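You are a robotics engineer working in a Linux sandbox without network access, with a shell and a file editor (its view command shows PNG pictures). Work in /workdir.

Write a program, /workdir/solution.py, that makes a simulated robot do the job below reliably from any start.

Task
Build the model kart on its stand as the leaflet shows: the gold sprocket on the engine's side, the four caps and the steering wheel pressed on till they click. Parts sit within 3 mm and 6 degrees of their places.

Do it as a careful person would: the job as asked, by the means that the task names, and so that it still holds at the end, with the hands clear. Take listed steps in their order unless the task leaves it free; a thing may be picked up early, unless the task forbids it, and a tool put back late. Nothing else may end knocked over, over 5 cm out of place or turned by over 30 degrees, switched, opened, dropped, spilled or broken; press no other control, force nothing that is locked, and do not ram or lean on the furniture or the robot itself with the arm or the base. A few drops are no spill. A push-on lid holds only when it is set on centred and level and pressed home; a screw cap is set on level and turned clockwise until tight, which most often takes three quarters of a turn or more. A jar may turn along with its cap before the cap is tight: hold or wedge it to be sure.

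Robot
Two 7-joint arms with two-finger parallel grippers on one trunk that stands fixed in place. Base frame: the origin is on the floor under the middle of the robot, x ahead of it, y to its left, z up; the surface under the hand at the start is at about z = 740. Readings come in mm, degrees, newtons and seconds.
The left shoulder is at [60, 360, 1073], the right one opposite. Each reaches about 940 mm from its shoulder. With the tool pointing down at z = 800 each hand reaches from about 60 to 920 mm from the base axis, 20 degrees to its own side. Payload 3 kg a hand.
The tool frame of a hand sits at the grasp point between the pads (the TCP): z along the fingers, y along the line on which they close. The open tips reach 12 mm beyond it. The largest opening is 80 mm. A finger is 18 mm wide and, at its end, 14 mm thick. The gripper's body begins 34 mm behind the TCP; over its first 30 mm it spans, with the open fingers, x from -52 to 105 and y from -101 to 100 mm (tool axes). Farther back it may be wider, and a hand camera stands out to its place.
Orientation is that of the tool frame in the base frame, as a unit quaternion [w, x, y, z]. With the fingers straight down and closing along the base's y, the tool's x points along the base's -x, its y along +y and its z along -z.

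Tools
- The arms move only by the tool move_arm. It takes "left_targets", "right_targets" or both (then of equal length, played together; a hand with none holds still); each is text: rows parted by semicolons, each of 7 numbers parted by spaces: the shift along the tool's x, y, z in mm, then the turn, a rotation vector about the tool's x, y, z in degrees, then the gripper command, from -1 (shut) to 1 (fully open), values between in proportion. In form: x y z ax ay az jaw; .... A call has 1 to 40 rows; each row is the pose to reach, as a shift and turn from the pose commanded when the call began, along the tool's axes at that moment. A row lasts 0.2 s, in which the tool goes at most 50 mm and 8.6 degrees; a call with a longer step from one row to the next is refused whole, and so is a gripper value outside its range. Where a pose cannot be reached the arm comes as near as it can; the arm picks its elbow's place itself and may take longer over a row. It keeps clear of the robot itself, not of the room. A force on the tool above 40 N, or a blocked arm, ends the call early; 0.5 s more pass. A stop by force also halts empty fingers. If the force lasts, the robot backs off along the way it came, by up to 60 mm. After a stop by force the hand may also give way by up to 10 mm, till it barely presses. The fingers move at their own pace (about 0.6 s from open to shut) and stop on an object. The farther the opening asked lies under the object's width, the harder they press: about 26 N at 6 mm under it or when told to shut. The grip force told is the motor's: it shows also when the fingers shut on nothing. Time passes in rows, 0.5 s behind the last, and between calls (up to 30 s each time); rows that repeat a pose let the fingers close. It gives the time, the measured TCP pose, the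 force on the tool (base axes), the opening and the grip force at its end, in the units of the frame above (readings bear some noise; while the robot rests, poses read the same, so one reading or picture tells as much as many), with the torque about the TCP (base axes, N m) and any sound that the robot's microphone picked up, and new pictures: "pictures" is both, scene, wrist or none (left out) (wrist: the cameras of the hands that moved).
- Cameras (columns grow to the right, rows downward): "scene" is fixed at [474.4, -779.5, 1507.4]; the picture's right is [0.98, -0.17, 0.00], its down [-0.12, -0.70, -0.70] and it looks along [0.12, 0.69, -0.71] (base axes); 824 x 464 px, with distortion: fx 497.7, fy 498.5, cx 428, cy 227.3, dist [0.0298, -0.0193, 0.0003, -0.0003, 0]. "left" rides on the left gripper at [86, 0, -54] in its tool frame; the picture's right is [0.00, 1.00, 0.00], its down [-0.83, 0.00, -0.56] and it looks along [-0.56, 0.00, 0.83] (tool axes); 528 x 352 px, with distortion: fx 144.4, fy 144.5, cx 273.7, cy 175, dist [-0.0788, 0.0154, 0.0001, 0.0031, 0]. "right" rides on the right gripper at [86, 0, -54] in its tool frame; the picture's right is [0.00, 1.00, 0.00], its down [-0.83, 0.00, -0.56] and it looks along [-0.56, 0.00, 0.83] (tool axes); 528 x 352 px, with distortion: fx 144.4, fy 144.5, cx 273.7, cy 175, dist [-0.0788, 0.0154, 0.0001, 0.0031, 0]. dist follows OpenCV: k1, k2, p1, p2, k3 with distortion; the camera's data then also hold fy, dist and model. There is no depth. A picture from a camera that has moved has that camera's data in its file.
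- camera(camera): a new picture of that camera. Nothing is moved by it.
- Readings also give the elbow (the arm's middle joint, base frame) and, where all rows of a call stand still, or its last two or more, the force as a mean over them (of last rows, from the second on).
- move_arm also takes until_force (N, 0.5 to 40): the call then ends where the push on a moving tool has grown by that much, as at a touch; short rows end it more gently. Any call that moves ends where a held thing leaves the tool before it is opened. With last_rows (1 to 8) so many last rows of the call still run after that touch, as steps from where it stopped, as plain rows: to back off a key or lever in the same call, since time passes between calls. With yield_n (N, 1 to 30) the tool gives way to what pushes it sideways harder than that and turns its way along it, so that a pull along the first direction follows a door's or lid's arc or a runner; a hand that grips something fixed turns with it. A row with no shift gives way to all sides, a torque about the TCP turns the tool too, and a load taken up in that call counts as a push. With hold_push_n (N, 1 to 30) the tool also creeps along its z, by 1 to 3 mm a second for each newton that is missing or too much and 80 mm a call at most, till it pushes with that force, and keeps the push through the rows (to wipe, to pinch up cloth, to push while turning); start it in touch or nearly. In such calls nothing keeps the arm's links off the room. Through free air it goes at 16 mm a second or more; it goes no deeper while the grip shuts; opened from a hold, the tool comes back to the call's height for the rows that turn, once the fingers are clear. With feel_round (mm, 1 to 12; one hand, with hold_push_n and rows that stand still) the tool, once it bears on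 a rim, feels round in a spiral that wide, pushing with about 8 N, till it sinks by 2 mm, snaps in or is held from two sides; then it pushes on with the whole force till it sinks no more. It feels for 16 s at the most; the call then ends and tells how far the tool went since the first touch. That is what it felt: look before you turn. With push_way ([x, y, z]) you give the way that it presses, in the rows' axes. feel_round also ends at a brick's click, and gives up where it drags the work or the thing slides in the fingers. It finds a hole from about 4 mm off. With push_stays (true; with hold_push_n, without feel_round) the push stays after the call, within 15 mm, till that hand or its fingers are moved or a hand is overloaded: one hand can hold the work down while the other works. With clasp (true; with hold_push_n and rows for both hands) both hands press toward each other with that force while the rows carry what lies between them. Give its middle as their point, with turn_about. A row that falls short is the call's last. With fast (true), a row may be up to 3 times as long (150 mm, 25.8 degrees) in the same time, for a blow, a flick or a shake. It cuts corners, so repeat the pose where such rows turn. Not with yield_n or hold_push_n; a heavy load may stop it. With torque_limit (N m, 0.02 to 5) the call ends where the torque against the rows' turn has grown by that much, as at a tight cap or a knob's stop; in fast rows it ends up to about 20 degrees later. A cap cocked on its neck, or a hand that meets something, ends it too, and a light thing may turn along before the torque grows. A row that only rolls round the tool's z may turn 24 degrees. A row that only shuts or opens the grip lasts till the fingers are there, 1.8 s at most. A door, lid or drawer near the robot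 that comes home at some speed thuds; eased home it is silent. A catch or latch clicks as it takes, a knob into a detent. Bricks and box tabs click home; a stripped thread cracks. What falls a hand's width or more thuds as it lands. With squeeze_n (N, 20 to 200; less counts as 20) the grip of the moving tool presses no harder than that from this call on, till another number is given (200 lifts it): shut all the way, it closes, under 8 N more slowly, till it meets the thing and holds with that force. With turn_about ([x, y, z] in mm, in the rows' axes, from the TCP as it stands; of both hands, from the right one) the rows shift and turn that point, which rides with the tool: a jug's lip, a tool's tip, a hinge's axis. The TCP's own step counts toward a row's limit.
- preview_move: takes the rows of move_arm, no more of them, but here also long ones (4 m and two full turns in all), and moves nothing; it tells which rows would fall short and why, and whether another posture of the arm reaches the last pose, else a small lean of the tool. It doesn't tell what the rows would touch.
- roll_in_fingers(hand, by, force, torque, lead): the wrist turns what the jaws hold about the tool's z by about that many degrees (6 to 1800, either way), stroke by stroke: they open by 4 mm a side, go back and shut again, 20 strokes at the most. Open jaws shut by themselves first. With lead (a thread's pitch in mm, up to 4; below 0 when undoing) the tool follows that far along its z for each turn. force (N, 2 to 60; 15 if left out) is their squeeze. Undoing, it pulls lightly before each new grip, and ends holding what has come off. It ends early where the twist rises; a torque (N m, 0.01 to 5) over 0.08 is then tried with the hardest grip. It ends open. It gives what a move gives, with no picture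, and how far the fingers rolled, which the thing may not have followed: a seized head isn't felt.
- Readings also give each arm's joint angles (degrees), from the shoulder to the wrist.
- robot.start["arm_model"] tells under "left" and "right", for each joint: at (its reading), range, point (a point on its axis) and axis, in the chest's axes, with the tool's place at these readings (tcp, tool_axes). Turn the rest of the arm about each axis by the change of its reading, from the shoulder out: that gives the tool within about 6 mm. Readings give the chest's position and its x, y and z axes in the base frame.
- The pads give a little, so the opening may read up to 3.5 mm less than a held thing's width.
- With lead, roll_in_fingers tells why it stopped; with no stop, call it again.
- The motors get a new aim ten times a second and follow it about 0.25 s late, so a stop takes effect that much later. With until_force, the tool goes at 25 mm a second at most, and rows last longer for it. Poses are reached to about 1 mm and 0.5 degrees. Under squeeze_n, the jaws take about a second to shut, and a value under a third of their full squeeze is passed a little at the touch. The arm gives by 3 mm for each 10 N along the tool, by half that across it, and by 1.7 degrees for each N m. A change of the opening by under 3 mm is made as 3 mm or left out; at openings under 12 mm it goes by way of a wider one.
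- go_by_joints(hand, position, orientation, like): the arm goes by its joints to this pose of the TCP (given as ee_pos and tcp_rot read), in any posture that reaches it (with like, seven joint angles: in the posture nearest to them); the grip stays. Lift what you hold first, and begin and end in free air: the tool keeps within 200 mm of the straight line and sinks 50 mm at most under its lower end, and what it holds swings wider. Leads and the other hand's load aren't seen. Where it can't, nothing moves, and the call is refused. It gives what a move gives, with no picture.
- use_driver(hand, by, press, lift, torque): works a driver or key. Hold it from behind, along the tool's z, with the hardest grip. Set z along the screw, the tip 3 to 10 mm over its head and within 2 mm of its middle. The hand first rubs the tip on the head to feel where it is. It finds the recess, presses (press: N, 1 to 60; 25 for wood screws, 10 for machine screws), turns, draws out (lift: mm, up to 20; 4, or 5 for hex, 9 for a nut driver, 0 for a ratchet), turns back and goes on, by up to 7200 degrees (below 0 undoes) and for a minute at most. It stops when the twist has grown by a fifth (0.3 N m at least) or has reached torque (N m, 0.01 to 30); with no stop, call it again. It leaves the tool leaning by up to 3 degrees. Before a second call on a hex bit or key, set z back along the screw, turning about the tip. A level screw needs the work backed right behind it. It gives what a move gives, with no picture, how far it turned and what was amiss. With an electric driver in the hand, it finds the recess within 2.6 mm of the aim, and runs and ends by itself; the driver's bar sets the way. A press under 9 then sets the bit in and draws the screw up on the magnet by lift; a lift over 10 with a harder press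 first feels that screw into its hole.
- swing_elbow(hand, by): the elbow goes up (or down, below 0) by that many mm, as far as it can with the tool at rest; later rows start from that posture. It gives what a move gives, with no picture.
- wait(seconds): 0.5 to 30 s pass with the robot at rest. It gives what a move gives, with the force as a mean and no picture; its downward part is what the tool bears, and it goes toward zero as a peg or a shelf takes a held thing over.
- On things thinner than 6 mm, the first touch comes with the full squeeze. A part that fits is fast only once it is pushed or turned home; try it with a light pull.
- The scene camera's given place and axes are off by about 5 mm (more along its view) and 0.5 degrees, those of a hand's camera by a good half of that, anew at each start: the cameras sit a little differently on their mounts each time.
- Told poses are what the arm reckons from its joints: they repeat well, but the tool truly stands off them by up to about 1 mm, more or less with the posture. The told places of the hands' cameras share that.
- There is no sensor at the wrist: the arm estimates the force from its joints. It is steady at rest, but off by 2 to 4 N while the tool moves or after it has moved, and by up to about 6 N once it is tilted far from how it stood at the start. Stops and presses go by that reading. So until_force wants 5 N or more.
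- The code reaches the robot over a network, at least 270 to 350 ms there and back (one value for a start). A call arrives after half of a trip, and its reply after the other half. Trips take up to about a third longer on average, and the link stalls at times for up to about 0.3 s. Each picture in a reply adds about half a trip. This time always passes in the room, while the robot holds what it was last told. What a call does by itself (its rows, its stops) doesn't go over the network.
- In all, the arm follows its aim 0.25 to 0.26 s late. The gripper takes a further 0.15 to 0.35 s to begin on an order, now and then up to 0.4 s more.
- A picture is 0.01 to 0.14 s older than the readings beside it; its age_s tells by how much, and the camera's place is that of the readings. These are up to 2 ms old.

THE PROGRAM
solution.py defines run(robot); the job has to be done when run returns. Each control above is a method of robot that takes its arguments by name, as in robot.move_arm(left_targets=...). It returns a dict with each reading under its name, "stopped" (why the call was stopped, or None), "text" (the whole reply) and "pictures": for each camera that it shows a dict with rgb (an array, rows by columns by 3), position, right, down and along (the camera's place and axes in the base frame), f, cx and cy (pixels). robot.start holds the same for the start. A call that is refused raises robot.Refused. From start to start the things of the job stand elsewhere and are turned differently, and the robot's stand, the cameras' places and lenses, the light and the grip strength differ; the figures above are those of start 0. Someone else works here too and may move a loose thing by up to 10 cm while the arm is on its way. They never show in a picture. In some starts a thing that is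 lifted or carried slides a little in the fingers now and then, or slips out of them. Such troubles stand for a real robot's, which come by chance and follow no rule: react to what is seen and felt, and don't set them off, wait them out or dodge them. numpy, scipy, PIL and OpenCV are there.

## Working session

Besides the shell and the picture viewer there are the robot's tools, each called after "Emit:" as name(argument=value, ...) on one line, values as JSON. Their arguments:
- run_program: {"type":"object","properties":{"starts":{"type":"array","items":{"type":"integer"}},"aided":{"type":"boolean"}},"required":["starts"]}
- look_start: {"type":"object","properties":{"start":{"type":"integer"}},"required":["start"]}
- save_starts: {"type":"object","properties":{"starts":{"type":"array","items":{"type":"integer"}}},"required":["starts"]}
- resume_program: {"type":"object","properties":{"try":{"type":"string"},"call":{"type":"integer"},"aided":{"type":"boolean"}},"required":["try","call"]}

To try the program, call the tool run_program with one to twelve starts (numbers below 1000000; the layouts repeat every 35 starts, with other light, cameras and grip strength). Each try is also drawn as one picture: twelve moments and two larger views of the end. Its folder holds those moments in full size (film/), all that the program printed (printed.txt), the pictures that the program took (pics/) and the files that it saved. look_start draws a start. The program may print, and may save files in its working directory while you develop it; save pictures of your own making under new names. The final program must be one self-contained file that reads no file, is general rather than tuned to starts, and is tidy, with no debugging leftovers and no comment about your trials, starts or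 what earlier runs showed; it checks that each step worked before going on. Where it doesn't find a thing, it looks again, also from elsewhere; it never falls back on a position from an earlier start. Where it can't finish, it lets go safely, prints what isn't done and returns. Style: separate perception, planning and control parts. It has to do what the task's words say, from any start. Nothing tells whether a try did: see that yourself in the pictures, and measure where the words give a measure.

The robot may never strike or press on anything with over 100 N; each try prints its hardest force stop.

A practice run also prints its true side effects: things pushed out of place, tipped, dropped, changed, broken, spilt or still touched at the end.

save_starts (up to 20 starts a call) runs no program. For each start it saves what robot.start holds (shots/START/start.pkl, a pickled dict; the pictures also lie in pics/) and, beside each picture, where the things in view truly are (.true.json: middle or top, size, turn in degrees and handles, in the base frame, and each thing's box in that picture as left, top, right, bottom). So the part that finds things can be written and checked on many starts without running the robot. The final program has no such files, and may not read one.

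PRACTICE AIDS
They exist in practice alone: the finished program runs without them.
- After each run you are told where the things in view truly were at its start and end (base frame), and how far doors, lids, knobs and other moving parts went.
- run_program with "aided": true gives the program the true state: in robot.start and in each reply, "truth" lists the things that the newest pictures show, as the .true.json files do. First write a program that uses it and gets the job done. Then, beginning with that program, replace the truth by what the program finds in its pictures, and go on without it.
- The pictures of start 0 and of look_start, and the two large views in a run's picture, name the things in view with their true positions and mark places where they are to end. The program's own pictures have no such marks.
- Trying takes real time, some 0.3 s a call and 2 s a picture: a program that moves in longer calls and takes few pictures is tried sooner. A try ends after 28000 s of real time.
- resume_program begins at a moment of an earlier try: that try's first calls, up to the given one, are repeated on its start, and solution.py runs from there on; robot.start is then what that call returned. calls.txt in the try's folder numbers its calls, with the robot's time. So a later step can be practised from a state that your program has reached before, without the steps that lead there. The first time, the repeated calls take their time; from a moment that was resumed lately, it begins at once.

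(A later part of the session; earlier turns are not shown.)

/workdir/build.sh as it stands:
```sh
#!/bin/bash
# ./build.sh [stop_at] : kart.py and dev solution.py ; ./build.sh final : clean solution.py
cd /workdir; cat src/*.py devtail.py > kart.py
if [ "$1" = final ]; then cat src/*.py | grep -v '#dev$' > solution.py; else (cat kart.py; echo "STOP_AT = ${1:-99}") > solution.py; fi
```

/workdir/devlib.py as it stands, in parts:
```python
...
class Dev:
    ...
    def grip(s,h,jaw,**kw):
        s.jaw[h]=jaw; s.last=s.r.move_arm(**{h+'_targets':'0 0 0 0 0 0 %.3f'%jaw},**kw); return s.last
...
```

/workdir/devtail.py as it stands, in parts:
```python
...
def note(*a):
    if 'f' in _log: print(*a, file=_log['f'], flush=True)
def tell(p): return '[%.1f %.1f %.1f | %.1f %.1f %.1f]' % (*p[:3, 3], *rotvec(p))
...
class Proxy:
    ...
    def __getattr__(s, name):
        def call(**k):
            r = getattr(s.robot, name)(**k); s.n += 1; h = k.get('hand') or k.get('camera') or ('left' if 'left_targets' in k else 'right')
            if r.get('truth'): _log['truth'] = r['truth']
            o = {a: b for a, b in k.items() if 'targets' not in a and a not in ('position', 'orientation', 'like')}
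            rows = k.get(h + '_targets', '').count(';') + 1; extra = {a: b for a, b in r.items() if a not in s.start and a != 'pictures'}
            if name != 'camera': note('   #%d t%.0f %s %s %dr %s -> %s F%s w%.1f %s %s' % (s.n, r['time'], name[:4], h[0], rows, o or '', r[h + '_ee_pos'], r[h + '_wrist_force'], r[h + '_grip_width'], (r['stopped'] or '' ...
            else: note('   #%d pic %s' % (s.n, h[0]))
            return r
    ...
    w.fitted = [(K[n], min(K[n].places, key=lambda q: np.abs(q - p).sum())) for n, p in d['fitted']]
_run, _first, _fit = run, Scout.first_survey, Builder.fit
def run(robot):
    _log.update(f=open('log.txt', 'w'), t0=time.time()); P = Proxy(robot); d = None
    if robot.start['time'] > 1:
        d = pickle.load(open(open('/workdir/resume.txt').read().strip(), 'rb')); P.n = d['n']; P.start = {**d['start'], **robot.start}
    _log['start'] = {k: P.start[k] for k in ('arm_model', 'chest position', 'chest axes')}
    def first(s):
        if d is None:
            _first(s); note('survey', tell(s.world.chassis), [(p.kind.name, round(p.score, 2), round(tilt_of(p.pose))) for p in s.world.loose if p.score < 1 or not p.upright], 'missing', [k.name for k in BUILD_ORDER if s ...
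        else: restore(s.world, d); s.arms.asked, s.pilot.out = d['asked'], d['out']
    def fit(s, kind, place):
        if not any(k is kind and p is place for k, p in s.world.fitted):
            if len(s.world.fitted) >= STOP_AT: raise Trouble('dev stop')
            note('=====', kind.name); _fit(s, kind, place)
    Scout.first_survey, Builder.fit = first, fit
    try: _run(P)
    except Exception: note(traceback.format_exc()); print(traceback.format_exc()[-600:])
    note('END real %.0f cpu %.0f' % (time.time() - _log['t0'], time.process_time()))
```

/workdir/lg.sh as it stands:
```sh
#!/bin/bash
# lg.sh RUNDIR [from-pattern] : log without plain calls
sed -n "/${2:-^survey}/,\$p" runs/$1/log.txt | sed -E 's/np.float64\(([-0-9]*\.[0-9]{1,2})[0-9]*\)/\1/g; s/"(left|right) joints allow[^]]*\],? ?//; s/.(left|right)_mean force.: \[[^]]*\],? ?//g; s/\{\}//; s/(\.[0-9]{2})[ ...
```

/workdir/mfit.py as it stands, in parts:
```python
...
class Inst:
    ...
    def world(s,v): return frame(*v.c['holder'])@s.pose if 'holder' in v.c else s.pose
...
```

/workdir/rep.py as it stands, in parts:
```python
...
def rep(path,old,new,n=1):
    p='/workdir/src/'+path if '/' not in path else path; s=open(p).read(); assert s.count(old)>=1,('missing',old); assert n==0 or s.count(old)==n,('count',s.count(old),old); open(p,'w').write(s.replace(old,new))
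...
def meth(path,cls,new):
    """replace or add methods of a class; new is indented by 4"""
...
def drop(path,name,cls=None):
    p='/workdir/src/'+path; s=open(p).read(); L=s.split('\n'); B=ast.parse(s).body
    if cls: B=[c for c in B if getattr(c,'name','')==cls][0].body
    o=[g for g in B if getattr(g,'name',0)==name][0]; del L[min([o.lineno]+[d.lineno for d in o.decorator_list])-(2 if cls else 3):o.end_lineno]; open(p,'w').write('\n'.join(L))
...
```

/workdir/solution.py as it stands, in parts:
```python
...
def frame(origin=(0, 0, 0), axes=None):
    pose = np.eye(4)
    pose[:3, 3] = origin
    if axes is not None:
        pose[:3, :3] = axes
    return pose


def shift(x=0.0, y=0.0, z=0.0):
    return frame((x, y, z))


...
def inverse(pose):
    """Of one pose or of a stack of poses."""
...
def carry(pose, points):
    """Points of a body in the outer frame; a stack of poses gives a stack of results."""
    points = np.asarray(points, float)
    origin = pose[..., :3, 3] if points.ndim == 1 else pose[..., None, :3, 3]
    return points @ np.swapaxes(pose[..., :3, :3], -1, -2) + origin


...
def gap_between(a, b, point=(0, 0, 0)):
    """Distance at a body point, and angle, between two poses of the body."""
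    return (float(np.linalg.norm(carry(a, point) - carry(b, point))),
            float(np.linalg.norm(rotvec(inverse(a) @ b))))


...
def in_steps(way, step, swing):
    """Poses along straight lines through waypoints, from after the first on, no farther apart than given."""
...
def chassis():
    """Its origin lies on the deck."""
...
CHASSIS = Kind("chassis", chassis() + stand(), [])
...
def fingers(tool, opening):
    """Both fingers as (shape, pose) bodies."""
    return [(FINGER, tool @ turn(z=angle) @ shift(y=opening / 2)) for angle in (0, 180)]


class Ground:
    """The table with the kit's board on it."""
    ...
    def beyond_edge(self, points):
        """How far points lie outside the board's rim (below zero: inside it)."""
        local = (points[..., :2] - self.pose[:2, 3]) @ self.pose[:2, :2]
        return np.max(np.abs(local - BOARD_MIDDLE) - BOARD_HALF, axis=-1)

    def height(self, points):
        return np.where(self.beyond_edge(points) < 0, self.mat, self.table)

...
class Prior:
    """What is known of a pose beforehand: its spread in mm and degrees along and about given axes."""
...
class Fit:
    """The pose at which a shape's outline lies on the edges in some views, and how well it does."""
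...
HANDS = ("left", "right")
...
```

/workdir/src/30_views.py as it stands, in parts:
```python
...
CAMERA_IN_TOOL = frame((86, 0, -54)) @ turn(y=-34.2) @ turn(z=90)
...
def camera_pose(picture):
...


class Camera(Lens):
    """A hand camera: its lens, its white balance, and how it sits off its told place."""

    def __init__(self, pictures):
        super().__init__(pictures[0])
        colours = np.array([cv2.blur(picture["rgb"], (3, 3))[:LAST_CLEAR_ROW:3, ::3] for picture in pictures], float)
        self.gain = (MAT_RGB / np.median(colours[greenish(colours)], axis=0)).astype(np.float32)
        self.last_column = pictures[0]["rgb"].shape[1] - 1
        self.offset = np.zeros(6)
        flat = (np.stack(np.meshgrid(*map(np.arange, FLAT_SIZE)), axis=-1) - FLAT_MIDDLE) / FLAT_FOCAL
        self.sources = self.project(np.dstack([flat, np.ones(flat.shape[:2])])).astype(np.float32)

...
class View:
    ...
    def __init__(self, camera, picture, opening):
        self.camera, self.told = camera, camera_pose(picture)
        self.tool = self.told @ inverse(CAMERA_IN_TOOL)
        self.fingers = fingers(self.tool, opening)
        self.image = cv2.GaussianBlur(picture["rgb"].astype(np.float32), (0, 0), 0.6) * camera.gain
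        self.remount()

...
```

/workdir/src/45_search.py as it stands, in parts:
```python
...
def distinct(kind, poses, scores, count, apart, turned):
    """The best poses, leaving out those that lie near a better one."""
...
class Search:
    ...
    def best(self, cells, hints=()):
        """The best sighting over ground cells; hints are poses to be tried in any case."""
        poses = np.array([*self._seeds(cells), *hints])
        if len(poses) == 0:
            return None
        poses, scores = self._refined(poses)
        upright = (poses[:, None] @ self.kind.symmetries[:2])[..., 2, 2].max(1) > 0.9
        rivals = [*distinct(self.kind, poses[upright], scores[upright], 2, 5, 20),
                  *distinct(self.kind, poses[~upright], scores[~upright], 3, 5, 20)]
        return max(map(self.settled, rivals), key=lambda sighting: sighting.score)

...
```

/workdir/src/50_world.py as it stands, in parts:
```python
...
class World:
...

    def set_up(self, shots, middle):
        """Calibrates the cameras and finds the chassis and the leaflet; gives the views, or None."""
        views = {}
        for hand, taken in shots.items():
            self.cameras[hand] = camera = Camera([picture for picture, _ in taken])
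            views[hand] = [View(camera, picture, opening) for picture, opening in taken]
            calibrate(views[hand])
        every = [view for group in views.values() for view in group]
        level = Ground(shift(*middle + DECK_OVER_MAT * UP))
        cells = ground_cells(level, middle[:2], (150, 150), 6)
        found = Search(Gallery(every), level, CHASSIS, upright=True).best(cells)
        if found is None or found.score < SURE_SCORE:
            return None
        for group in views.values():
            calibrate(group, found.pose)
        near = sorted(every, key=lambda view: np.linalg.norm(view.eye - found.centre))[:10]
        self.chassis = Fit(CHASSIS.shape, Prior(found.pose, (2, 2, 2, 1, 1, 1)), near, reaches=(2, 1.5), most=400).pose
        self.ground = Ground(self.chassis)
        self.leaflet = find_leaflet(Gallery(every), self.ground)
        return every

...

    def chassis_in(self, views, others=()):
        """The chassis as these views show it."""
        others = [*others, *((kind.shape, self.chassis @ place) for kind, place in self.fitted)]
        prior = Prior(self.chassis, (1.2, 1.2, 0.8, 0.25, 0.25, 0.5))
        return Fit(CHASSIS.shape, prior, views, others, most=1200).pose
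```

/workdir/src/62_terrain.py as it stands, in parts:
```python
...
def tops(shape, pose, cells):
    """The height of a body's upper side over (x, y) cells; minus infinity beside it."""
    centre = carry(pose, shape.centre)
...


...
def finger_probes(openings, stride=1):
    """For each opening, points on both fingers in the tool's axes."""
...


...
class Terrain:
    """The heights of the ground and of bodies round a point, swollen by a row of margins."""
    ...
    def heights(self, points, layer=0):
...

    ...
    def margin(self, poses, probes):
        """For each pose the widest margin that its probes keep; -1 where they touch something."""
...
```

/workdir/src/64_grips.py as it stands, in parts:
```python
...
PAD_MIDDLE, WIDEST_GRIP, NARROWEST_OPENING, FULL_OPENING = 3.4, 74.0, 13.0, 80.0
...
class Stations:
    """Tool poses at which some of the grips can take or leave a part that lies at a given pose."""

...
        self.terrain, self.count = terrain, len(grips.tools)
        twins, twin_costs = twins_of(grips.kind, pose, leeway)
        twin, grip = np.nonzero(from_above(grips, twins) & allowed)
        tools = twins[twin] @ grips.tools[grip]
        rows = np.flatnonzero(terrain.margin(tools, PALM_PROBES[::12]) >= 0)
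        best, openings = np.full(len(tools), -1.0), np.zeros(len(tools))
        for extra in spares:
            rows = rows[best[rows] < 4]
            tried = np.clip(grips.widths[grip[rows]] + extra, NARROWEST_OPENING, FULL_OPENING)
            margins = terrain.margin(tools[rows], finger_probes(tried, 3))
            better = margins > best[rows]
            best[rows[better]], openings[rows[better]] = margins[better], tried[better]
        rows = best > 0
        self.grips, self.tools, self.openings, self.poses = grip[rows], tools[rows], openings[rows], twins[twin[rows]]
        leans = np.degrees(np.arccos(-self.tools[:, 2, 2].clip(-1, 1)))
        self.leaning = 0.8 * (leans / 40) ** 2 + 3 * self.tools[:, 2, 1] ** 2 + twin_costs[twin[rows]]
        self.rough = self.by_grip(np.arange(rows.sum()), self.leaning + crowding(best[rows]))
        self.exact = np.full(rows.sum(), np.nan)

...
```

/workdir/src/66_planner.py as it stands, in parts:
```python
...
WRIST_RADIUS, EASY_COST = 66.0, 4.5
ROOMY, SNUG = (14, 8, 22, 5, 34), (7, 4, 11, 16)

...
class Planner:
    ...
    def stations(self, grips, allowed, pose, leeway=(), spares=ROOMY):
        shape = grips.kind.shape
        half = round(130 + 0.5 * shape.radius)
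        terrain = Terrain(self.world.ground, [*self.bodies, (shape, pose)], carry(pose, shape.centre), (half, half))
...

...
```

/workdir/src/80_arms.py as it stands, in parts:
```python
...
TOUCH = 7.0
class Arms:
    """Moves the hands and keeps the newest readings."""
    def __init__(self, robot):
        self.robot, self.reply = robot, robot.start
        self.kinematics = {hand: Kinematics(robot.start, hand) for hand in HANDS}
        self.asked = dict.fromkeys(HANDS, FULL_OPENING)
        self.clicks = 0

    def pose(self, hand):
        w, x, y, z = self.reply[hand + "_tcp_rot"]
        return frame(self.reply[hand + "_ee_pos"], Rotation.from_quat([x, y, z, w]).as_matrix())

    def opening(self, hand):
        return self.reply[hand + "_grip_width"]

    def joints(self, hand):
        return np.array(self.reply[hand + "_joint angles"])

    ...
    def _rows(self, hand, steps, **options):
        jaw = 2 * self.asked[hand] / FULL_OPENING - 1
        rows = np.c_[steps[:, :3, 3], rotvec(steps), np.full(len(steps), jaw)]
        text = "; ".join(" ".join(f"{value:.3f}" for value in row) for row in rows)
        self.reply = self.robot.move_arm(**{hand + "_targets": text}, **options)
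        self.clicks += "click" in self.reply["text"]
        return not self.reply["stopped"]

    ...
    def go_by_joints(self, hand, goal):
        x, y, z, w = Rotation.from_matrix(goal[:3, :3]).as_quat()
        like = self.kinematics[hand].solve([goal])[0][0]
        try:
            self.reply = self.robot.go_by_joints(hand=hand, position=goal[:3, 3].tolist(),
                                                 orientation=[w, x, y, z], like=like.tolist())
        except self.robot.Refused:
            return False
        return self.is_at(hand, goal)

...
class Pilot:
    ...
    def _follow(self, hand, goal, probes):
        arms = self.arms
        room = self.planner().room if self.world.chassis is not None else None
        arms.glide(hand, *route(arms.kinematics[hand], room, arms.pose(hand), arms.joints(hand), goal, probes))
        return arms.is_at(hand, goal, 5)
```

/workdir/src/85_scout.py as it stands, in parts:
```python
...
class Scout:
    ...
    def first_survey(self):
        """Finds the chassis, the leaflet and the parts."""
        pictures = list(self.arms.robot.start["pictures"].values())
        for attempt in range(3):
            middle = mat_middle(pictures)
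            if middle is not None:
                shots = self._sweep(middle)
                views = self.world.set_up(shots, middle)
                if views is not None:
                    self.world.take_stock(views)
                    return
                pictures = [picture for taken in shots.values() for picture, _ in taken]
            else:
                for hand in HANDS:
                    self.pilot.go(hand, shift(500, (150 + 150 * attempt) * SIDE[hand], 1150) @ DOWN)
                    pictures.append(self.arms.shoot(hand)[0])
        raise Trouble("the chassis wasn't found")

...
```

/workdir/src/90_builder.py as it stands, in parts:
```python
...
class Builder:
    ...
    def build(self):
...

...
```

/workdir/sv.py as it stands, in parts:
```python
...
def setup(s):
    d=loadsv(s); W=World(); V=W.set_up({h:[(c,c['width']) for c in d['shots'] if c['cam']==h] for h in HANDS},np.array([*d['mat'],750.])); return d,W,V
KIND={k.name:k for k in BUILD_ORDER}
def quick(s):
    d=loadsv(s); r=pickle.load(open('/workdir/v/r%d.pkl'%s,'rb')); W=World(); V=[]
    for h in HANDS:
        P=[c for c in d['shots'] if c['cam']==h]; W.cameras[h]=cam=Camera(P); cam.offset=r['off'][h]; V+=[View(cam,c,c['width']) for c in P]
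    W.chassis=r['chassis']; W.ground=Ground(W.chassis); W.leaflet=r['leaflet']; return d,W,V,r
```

View /workdir/runs/013_start35/film.png

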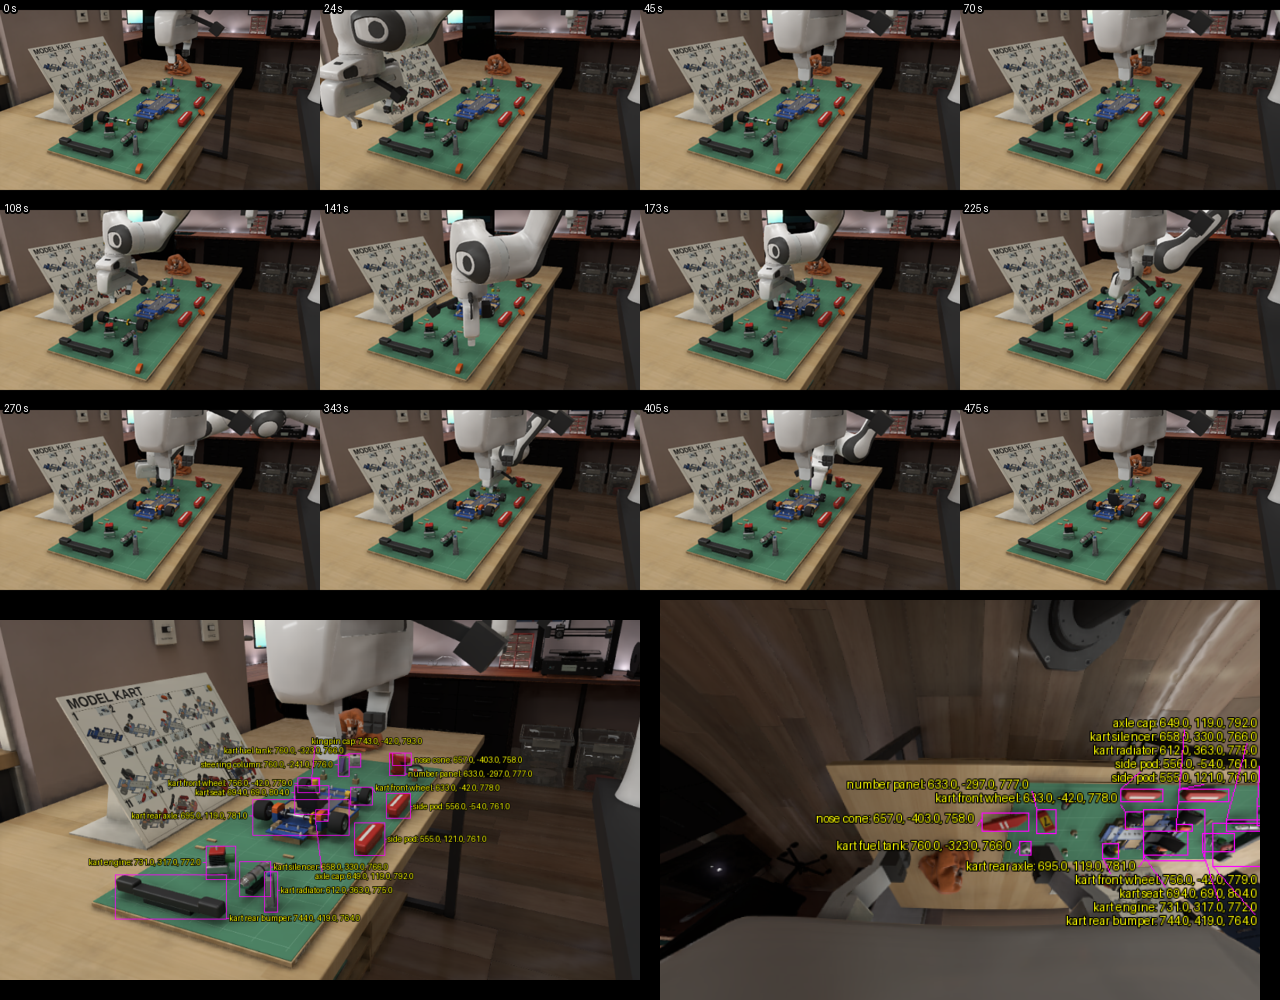

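```bash
cd /workdir && export OMP_NUM_THREADS=1 OPENBLAS_NUM_THREADS=1
python - <<'E'
from rep import *
# sweep check
rep('64_grips.py','''    def __init__(self, grips, allowed, pose, terrain, leeway, spares):
        self.terrain, self.count = terrain, len(grips.tools)
''','''    def __init__(self, grips, allowed, pose, bare, leeway, spares):
        """bare: the terrain without the part."""
        self.terrain = terrain = bare.with_body(grips.kind.shape, pose)
        self.count = len(grips.tools)
''')
rep('64_grips.py','''        best, openings = np.full(len(tools), -1.0), np.zeros(len(tools))
        for extra in spares:
            rows = rows[best[rows] < 4]
            tried = np.clip(grips.widths[grip[rows]] + extra, NARROWEST_OPENING, FULL_OPENING)
            margins = terrain.margin(tools[rows], finger_probes(tried, 3))
''','''        best, openings = np.full(len(tools), -1.0), np.zeros(len(tools))
        closing = np.zeros(len(tools))
        closing[rows] = bare.margin(tools[rows], finger_probes(grips.widths[grip[rows]] + 3, 3))
        for extra in spares:
            rows = rows[(best[rows] < 4) & (best[rows] < closing[rows]) & (closing[rows] > 0)]
            tried = np.clip(grips.widths[grip[rows]] + extra, NARROWEST_OPENING, FULL_OPENING)
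            margins = np.minimum(terrain.margin(tools[rows], finger_probes(tried, 3)), closing[rows])
''')
rep('66_planner.py','ROOMY, SNUG = (14, 8, 22, 5, 34), (7, 4, 11, 16)','ROOMY, SNUG = (14, 8, 22, 5, 30), (7, 4, 11, 16)')
rep('66_planner.py','''        terrain = Terrain(self.world.ground, [*self.bodies, (shape, pose)], carry(pose, shape.centre), (half, half))
        return Stations(grips, allowed, pose, terrain, leeway, spares)''','''        bare = Terrain(self.world.ground, self.bodies, carry(pose, shape.centre), (half, half))
        return Stations(grips, allowed, pose, bare, leeway, spares)''')
meth('62_terrain.py','Terrain','''
    def __init__(self, ground, bodies, middle, half, step=1.0, margins=(0, 1, 2, 3, 4, 6, 9)):
        self.corner, self.step, self.margins = np.array(middle[:2]) - half, step, np.array(margins)
        axes = [np.arange(low, low + 2 * reach, step) for low, reach in zip(self.corner, half)]
        self.grid = np.stack(np.meshgrid(*axes, indexing="ij"), axis=-1)
        self._raise(ground.height(self.grid).astype(np.float32), bodies)

    def _raise(self, heights, bodies):
        for shape, pose in bodies:
            corners = (carry(pose, shape.corners)[:, :2] - self.corner) / self.step
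            window = tuple(slice(max(0, int(low)), max(0, int(high) + 2)) for low, high in zip(corners.min(0), corners.max(0)))
            if heights[window].size:
                own = tops(shape, pose, self.grid[window].reshape(-1, 2)).reshape(heights[window].shape)
                heights[window] = np.maximum(heights[window], own)
        discs = [cv2.getStructuringElement(cv2.MORPH_ELLIPSE, (2 * round(margin / self.step) + 1,) * 2) for margin in self.margins]
        self.plain = heights
        self.layers = np.array([cv2.dilate(heights, disc) + 0.6 + 0.3 * margin for disc, margin in zip(discs, self.margins)],
                               np.float32)

    def with_body(self, shape, pose):
        terrain = copy.copy(self)
        terrain._raise(self.plain.copy(), [(shape, pose)])
        return terrain
''')
# camera's told place in the tool
rep('30_views.py','''    def __init__(self, pictures):
        super().__init__(pictures[0])
''','''    def __init__(self, pictures, in_tool):
        super().__init__(pictures[0])
        self.in_tool = in_tool
''')
rep('30_views.py','self.tool = self.told @ inverse(CAMERA_IN_TOOL)','self.tool = self.told @ inverse(camera.in_tool)')
rep('50_world.py','def set_up(self, shots, middle):','def set_up(self, shots, middle, mounts):')
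rep('50_world.py','Camera([picture for picture, _ in taken])','Camera([picture for picture, _ in taken], mounts[hand])')
rep('85_scout.py','self.world.set_up(shots, middle)','self.world.set_up(shots, middle, self.arms.mounts)')
rep('sv.py' if 0 else '/workdir/sv.py',"np.array([*d['mat'],750.]))","np.array([*d['mat'],750.]),dict.fromkeys(HANDS,CAMERA_IN_TOOL))")
rep('/workdir/sv.py',"Camera(P)","Camera(P,CAMERA_IN_TOOL)")
rep('80_arms.py','''        self.robot, self.reply = robot, robot.start
''','''        self.robot = robot
        self._read(robot.start)
        self.mounts = {hand: inverse(self.pose(hand)) @ camera_pose(robot.start["pictures"][hand]) for hand in HANDS}
''')
rep('80_arms.py','''        self.clicks = 0

    def pose(self, hand):
        w, x, y, z = self.reply[hand + "_tcp_rot"]
        return frame(self.reply[hand + "_ee_pos"], Rotation.from_quat([x, y, z, w]).as_matrix())
''','''        self.clicks = 0

    def _read(self, reply):
        self.reply, self.poses = reply, {}
        for hand in HANDS:
            w, x, y, z = reply[hand + "_tcp_rot"]
            self.poses[hand] = frame(reply[hand + "_ee_pos"], Rotation.from_quat([x, y, z, w]).as_matrix())

    def pose(self, hand):
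        return self.poses[hand]
''')
rep('80_arms.py','''        self.reply = self.robot.move_arm(**{hand + "_targets": text}, **options)
        self.clicks += "click" in self.reply["text"]
''','''        self._read(self.robot.move_arm(**{hand + "_targets": text}, **options))
        self.clicks += any(sound in self.reply.get("heard", "") for sound in ("snap", "click"))
''')
rep('80_arms.py','''            self.reply = self.robot.go_by_joints(hand=hand, position=goal[:3, 3].tolist(),
                                                 orientation=[w, x, y, z], like=like.tolist())''','''            self._read(self.robot.go_by_joints(hand=hand, position=goal[:3, 3].tolist(),
                                               orientation=[w, x, y, z], like=like.tolist()))''')
meth('80_arms.py','Arms','''
    def glide(self, hand, *goals, step=42.0, swing=7.5, rest=0, **options):
        """Goes in straight lines through the goals and rests for some rows; tells whether nothing stopped it."""
        poses = np.array(in_steps([self.pose(hand), *goals], step, swing) + [goals[-1]] * rest)
        return all(self._rows(hand, inverse(self.pose(hand)) @ poses[first:first + 40], **options)
                   for first in range(0, len(poses), 40))

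    def creep(self, hand, goal, step=4.0, force=TOUCH):
        """Goes slowly and stops at a touch."""
        return self.glide(hand, goal, step=step, swing=3, rest=2, until_force=force)

    def shoot(self, hand):
        """A picture from a hand's camera, and the opening of its fingers."""
        picture = self.robot.camera(camera=hand)["pictures"][hand]
        note("      settle", tell(inverse(self.poses[hand]) @ camera_pose(picture) @ inverse(self.mounts[hand])), picture["age_s"])  #dev
        self.poses[hand] = camera_pose(picture) @ inverse(self.mounts[hand])
        return picture, self.opening(hand)
''')
rep('80_arms.py','arms.joints(hand), goal, probes))','arms.joints(hand), goal, probes), rest=1)')
rep('45_search.py','''        rivals = [*distinct(''','''        rivals = [*hints[:1], *distinct(''')
meth('50_world.py','World','''
    def follow_chassis(self, views, others=()):
        """The chassis as these views show it; if it has moved, so has all that lies on its board."""
        others = [*others, *((kind.shape, self.chassis @ place) for kind, place in self.fitted)]
        fit = Fit(CHASSIS.shape, Prior(self.chassis, (2, 2, 0.8, 0.25, 0.25, 0.6)), views, others, (6, 4, 2.5, 1.5), most=1200)
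        note("chassis", tell(inverse(self.chassis) @ fit.pose), round(fit.agreement, 2), round(fit.length))  #dev
        if gap_between(fit.pose, self.chassis)[0] > 2.5 and fit.agreement > 0.4:
            slid = shift(z=self.chassis[2, 3] - fit.pose[2, 3]) @ Ground(fit.pose).pose @ inverse(Ground(self.chassis).pose)
            for part in self.loose:
                if self.ground.beyond_edge(part.centre) < 0:
                    part.pose = slid @ part.pose
            self.chassis = slid @ self.chassis
            self.ground = Ground(self.chassis)
        return fit.pose
''')
drop('50_world.py','chassis_in','World')
rep('90_builder.py','chassis_in(','follow_chassis(')
rep('/workdir/devtail.py',"for k in ('arm_model', 'chest position', 'chest axes')}","for k in ('arm_model', 'chest position', 'chest axes')}")
rep('/workdir/devtail.py',"P.start = {**d['start'], **robot.start}","P.start = {**d['start'], **robot.start}; P.start['pictures'] = {h: dict(position=(m := Arms._pose0(P.start, h) @ d['cameras'][h]['in_tool'])[:3, 3], right=m[:3, 0], down=m[:3, 1], along=m[:3, 2]) for h in HANDS}")
rep('/workdir/devtail.py',"_run, _first, _fit =","Arms._pose0 = staticmethod(lambda r, h: frame(r[h + '_ee_pos'], Rotation.from_quat(np.roll(r[h + '_tcp_rot'], -1)).as_matrix()))\n_run, _first, _fit =")
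rep('/workdir/devtail.py',"if a not in s.start and a != 'pictures'}","if a not in s.start and a != 'pictures' and 'joints allow' not in a and 'mean force' not in a and 'stopped in' not in a}")
rep('/workdir/devtail.py',"(r['stopped'] or '')[:45]","(r['stopped'] or '').replace('the force on the tool changed by as much as was asked', 'TOUCH').replace('stopped in ', '')[:70]")
E
./build.sh; python pl.py 35
```

```text
35 17s 
```

Emit:
run_program(starts=[35,37,38,42], aided=true)

```text
start 35: the program ran to its end; ended at 1012 s after 519 calls; force stops 0; side effects: none; picture: runs/014_start35/film.png
truly, at the start (base frame, mm): kart rear axle middle [743.0, 235.0, 770.0], turned -90.0 degrees; kart front wheel middle [829.0, -199.0, 768.0], turned 125.0 degrees; side pod middle [556.0, 118.0, 761.0], turned -90.0 degrees; kart front wheel middle [826.0, -88.0, 768.0], turned -103.0 degrees; side pod middle [556.0, -58.0, 761.0], turned -90.0 degrees; kart seat middle [848.0, 308.0, 779.0], turned -4.0 degrees; kart engine middle [732.0, 312.0, 772.0], turned -149.0 degrees; kart radiator middle [613.0, 359.0, 775.0], turned 28.0 degrees; kart silencer middle [659.0, 326.0, 766.0], turned 0.0 degrees; steering column middle [760.0, -245.0, 776.0], turned 88.0 degrees; kart fuel tank middle [811.0, -265.0, 766.0], turned -90.0 degrees; number panel middle [632.0, -301.0, 777.0], turned -146.0 degrees; nose cone middle [657.0, -405.0, 759.0], turned 27.0 degrees; kart rear bumper middle [745.0, 415.0, 764.0], turned -90.0 degrees; axle cap middle [521.0, 19.0, 753.0], turned 146.0 degrees; kingpin cap middle [724.0, -175.0, 756.0], turned 73.0 degrees
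truly, at the end (base frame, mm): kart rear axle middle [696.0, 115.0, 781.0], turned -90.0 degrees; kart front wheel middle [758.0, -46.0, 779.0], turned -89.0 degrees; side pod middle [623.0, 37.0, 779.0], turned 90.0 degrees; kart front wheel middle [635.0, -46.0, 779.0], turned 89.0 degrees; side pod middle [770.0, 37.0, 779.0], turned -90.0 degrees; kart seat middle [696.0, 70.0, 797.0], turned -90.0 degrees; kart engine middle [703.0, 214.0, 772.0], turned -123.0 degrees; kart radiator middle [737.0, 68.0, 793.0], turned -93.0 degrees; kart silencer middle [697.0, 144.0, 784.0], turned -90.0 degrees; steering column middle [696.0, 14.0, 794.0], turned -90.0 degrees; kart fuel tank middle [696.0, -18.0, 784.0], turned -90.0 degrees; number panel middle [696.0, -52.0, 795.0], turned -90.0 degrees; nose cone middle [696.0, -90.0, 779.0], turned -90.0 degrees; kart rear bumper middle [696.0, 168.0, 782.0], turned 90.0 degrees; axle cap middle [650.0, 115.0, 792.0], turned -90.0 degrees; kingpin cap middle [744.0, -46.0, 793.0], turned 28.0 degrees

start 37: the program ran to its end; ended at 994 s after 516 calls; force stops 1, the hardest at 40 N; side effects: none; picture: runs/014_start37/film.png
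truly, at the start (base frame, mm): kart rear axle middle [743.0, 235.0, 770.0], turned -90.0 degrees; kart front wheel middle [801.0, -143.0, 768.0], turned 14.0 degrees; side pod middle [516.0, 330.0, 753.0], turned -95.0 degrees; kart front wheel middle [743.0, -180.0, 768.0], turned 2.0 degrees; side pod middle [555.0, -58.0, 761.0], turned -90.0 degrees; kart seat middle [893.0, 304.0, 770.0], turned -168.0 degrees; kart engine middle [720.0, 323.0, 772.0], turned 12.0 degrees; kart radiator middle [812.0, 368.0, 775.0], turned -91.0 degrees; kart silencer middle [690.0, 479.0, 748.0], turned -104.0 degrees; steering column middle [700.0, -248.0, 776.0], turned -26.0 degrees; kart fuel tank middle [792.0, -285.0, 766.0], turned -137.0 degrees; number panel middle [820.0, -58.0, 777.0], turned 75.0 degrees; nose cone middle [683.0, -403.0, 758.0], turned 57.0 degrees; kart rear bumper middle [569.0, 458.0, 763.0], turned 7.0 degrees; axle cap middle [515.0, 166.0, 747.0], turned -132.0 degrees; kingpin cap middle [652.0, -307.0, 756.0], turned -147.0 degrees
truly, at the end (base frame, mm): kart rear axle middle [696.0, 114.0, 781.0], turned -90.0 degrees; kart front wheel middle [634.0, -46.0, 779.0], turned 89.0 degrees; side pod middle [622.0, 36.0, 779.0], turned 90.0 degrees; kart front wheel middle [757.0, -47.0, 779.0], turned -90.0 degrees; side pod middle [769.0, 37.0, 779.0], turned -90.0 degrees; kart seat middle [696.0, 70.0, 797.0], turned -92.0 degrees; kart engine middle [656.0, 68.0, 790.0], turned -90.0 degrees; kart radiator middle [737.0, 67.0, 793.0], turned 90.0 degrees; kart silencer middle [696.0, 143.0, 784.0], turned 89.0 degrees; steering column middle [696.0, 13.0, 794.0], turned -90.0 degrees; kart fuel tank middle [695.0, -20.0, 784.0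], turned -90.0 degrees; number panel middle [695.0, -53.0, 795.0], turned -90.0 degrees; nose cone middle [695.0, -91.0, 779.0], turned -90.0 degrees; kart rear bumper middle [696.0, 167.0, 782.0], turned -90.0 degrees; axle cap middle [650.0, 115.0, 792.0], turned -90.0 degrees; kingpin cap middle [744.0, -46.0, 793.0], turned -147.0 degrees

start 38: the program ran to its end; ended at 1165 s after 597 calls; force stops 0; side effects: none; picture: runs/014_start38/film.png
truly, at the start (base frame, mm): kart rear axle middle [643.0, 185.0, 770.0], turned -90.0 degrees; kart front wheel middle [691.0, -338.0, 768.0], turned -10.0 degrees; side pod middle [456.0, 68.0, 761.0], turned -90.0 degrees; kart front wheel middle [716.0, -140.0, 768.0], turned 170.0 degrees; side pod middle [455.0, -108.0, 761.0], turned -90.0 degrees; kart seat middle [727.0, 119.0, 779.0], turned 168.0 degrees; kart engine middle [604.0, 316.0, 772.0], turned -12.0 degrees; kart radiator middle [460.0, 298.0, 775.0], turned -56.0 degrees; kart silencer middle [527.0, 415.0, 756.0], turned -86.0 degrees; steering column middle [628.0, -327.0, 776.0], turned 100.0 degrees; kart fuel tank middle [737.0, -303.0, 766.0], turned -91.0 degrees; number panel middle [661.0, -200.0, 777.0], turned 139.0 degrees; nose cone middle [521.0, -433.0, 761.0], turned 165.0 degrees; kart rear bumper middle [645.0, 365.0, 764.0], turned -90.0 degrees; axle cap middle [517.0, 257.0, 756.0], turned -119.0 degrees; kingpin cap middle [611.0, -220.0, 756.0], turned 150.0 degrees
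truly, at the end (base frame, mm): kart rear axle middle [595.0, 64.0, 781.0], turned -90.0 degrees; kart front wheel middle [533.0, -96.0, 778.0], turned 90.0 degrees; side pod middle [521.0, -13.0, 779.0], turned 90.0 degrees; kart front wheel middle [657.0, -96.0, 779.0], turned -90.0 degrees; side pod middle [669.0, -13.0, 779.0], turned -90.0 degrees; kart seat middle [595.0, 19.0, 797.0], turned -91.0 degrees; kart engine middle [555.0, 19.0, 790.0], turned -91.0 degrees; kart radiator middle [636.0, 17.0, 793.0], turned 90.0 degrees; kart silencer middle [595.0, 94.0, 784.0], turned 90.0 degrees; steering column middle [595.0, -37.0, 794.0], turned -90.0 degrees; kart fuel tank middle [595.0, -70.0, 784.0], turned -90.0 degrees; number panel middle [596.0, -106.0, 802.0], turned -90.0 degrees; nose cone middle [595.0, -140.0, 779.0], turned -90.0 degrees; kart rear bumper middle [595.0, 117.0, 782.0], turned 90.0 degrees; axle cap middle [641.0, 65.0, 792.0], turned 89.0 degrees; kingpin cap middle [643.0, -96.0, 793.0], turned 90.0 degrees

start 42: the program ran to its end; ended at 1451 s after 732 calls; force stops 0; side effects: none; picture: runs/014_start42/film.png
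truly, at the start (base frame, mm): kart rear axle middle [693.0, 185.0, 770.0], turned -90.0 degrees; kart front wheel middle [775.0, -265.0, 768.0], turned -145.0 degrees; side pod middle [464.0, 215.0, 753.0], turned -82.0 degrees; kart front wheel middle [689.0, -250.0, 768.0], turned -158.0 degrees; side pod middle [505.0, -108.0, 761.0], turned -90.0 degrees; kart seat middle [838.0, 288.0, 769.0], turned 25.0 degrees; kart engine middle [662.0, 325.0, 772.0], turned -160.0 degrees; kart radiator middle [770.0, 397.0, 775.0], turned 175.0 degrees; kart silencer middle [666.0, 417.0, 756.0], turned 126.0 degrees; steering column middle [691.0, -348.0, 776.0], turned -161.0 degrees; kart fuel tank middle [615.0, -341.0, 766.0], turned 121.0 degrees; number panel middle [608.0, -284.0, 777.0], turned -23.0 degrees; nose cone middle [628.0, -464.0, 757.0], turned 14.0 degrees; kart rear bumper middle [595.0, 352.0, 764.0], turned -2.0 degrees; axle cap middle [483.0, 394.0, 756.0], turned -18.0 degrees; kingpin cap middle [733.0, -139.0, 756.0], turned -121.0 degrees
truly, at the end (base frame, mm): kart rear axle middle [645.0, 64.0, 781.0], turned -90.0 degrees; kart front wheel middle [584.0, -97.0, 779.0], turned 90.0 degrees; side pod middle [572.0, -14.0, 779.0], turned 90.0 degrees; kart front wheel middle [707.0, -96.0, 779.0], turned -89.0 degrees; side pod middle [719.0, -13.0, 779.0], turned -90.0 degrees; kart seat middle [645.0, 19.0, 797.0], turned -91.0 degrees; kart engine middle [605.0, 19.0, 790.0], turned -91.0 degrees; kart radiator middle [686.0, 18.0, 793.0], turned 90.0 degrees; kart silencer middle [644.0, 94.0, 784.0], turned 90.0 degrees; steering column middle [645.0, -36.0, 794.0], turned -90.0 degrees; kart fuel tank middle [645.0, -69.0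, 784.0], turned -90.0 degrees; number panel middle [645.0, -103.0, 795.0], turned -90.0 degrees; nose cone middle [646.0, -141.0, 779.0], turned -90.0 degrees; kart rear bumper middle [644.0, 117.0, 782.0], turned 90.0 degrees; axle cap middle [691.0, 65.0, 792.0], turned -90.0 degrees; kingpin cap middle [597.0, -97.0, 793.0], turned -30.0 degrees
```

```bash
cd /workdir && ls && wc -l src/*.py && cat lg.sh build.sh
```

```text
__pycache__
build.sh
ch.pkl
colour_data.py
colour_fit.py
colours.pkl
dev_survey.py
devlib.py
devtail.py
diag.py
fit_ch.py
fit_fing.py
fit_mount.py
fit_parts.py
fitted.txt
kart.py
kart_old.py
kit_guess.py
lg.sh
mfit.py
mkref.py
mosaic.py
mount.pkl
ortho.py
pics
pl.py
poses.pkl
pt.sh
ptest.py
rep.py
runs
setfn.py
shots
solution.py
src
start0
sv.py
t.py
v
   257 src/10_geometry.py
   197 src/20_kit.py
    97 src/25_parts.py
   180 src/30_views.py
   141 src/40_fit.py
   321 src/45_search.py
   110 src/50_world.py
    68 src/60_reach.py
    90 src/62_terrain.py
   142 src/64_grips.py
   160 src/66_planner.py
    61 src/68_sights.py
   120 src/80_arms.py
    79 src/85_scout.py
   162 src/90_builder.py
  2185 total
#!/bin/bash
# lg.sh RUNDIR [from-pattern] : log without plain calls
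sed -n "/${2:-^survey}/,\$p" runs/$1/log.txt | sed -E 's/np.float64\(([-0-9]*\.[0-9]{1,2})[0-9]*\)/\1/g; s/"(left|right) joints allow[^]]*\],? ?//; s/.(left|right)_mean force.: \[[^]]*\],? ?//g; s/\{\}//; s/(\.[0-9]{2})[0-9]+/\1/g'
#!/bin/bash
# ./build.sh [stop_at] : kart.py and dev solution.py ; ./build.sh final : clean solution.py
cd /workdir; cat src/*.py devtail.py > kart.py
if [ "$1" = final ]; then cat src/*.py | grep -v '#dev$' > solution.py; else (cat kart.py; echo "STOP_AT = ${1:-99}") > solution.py; fi
```

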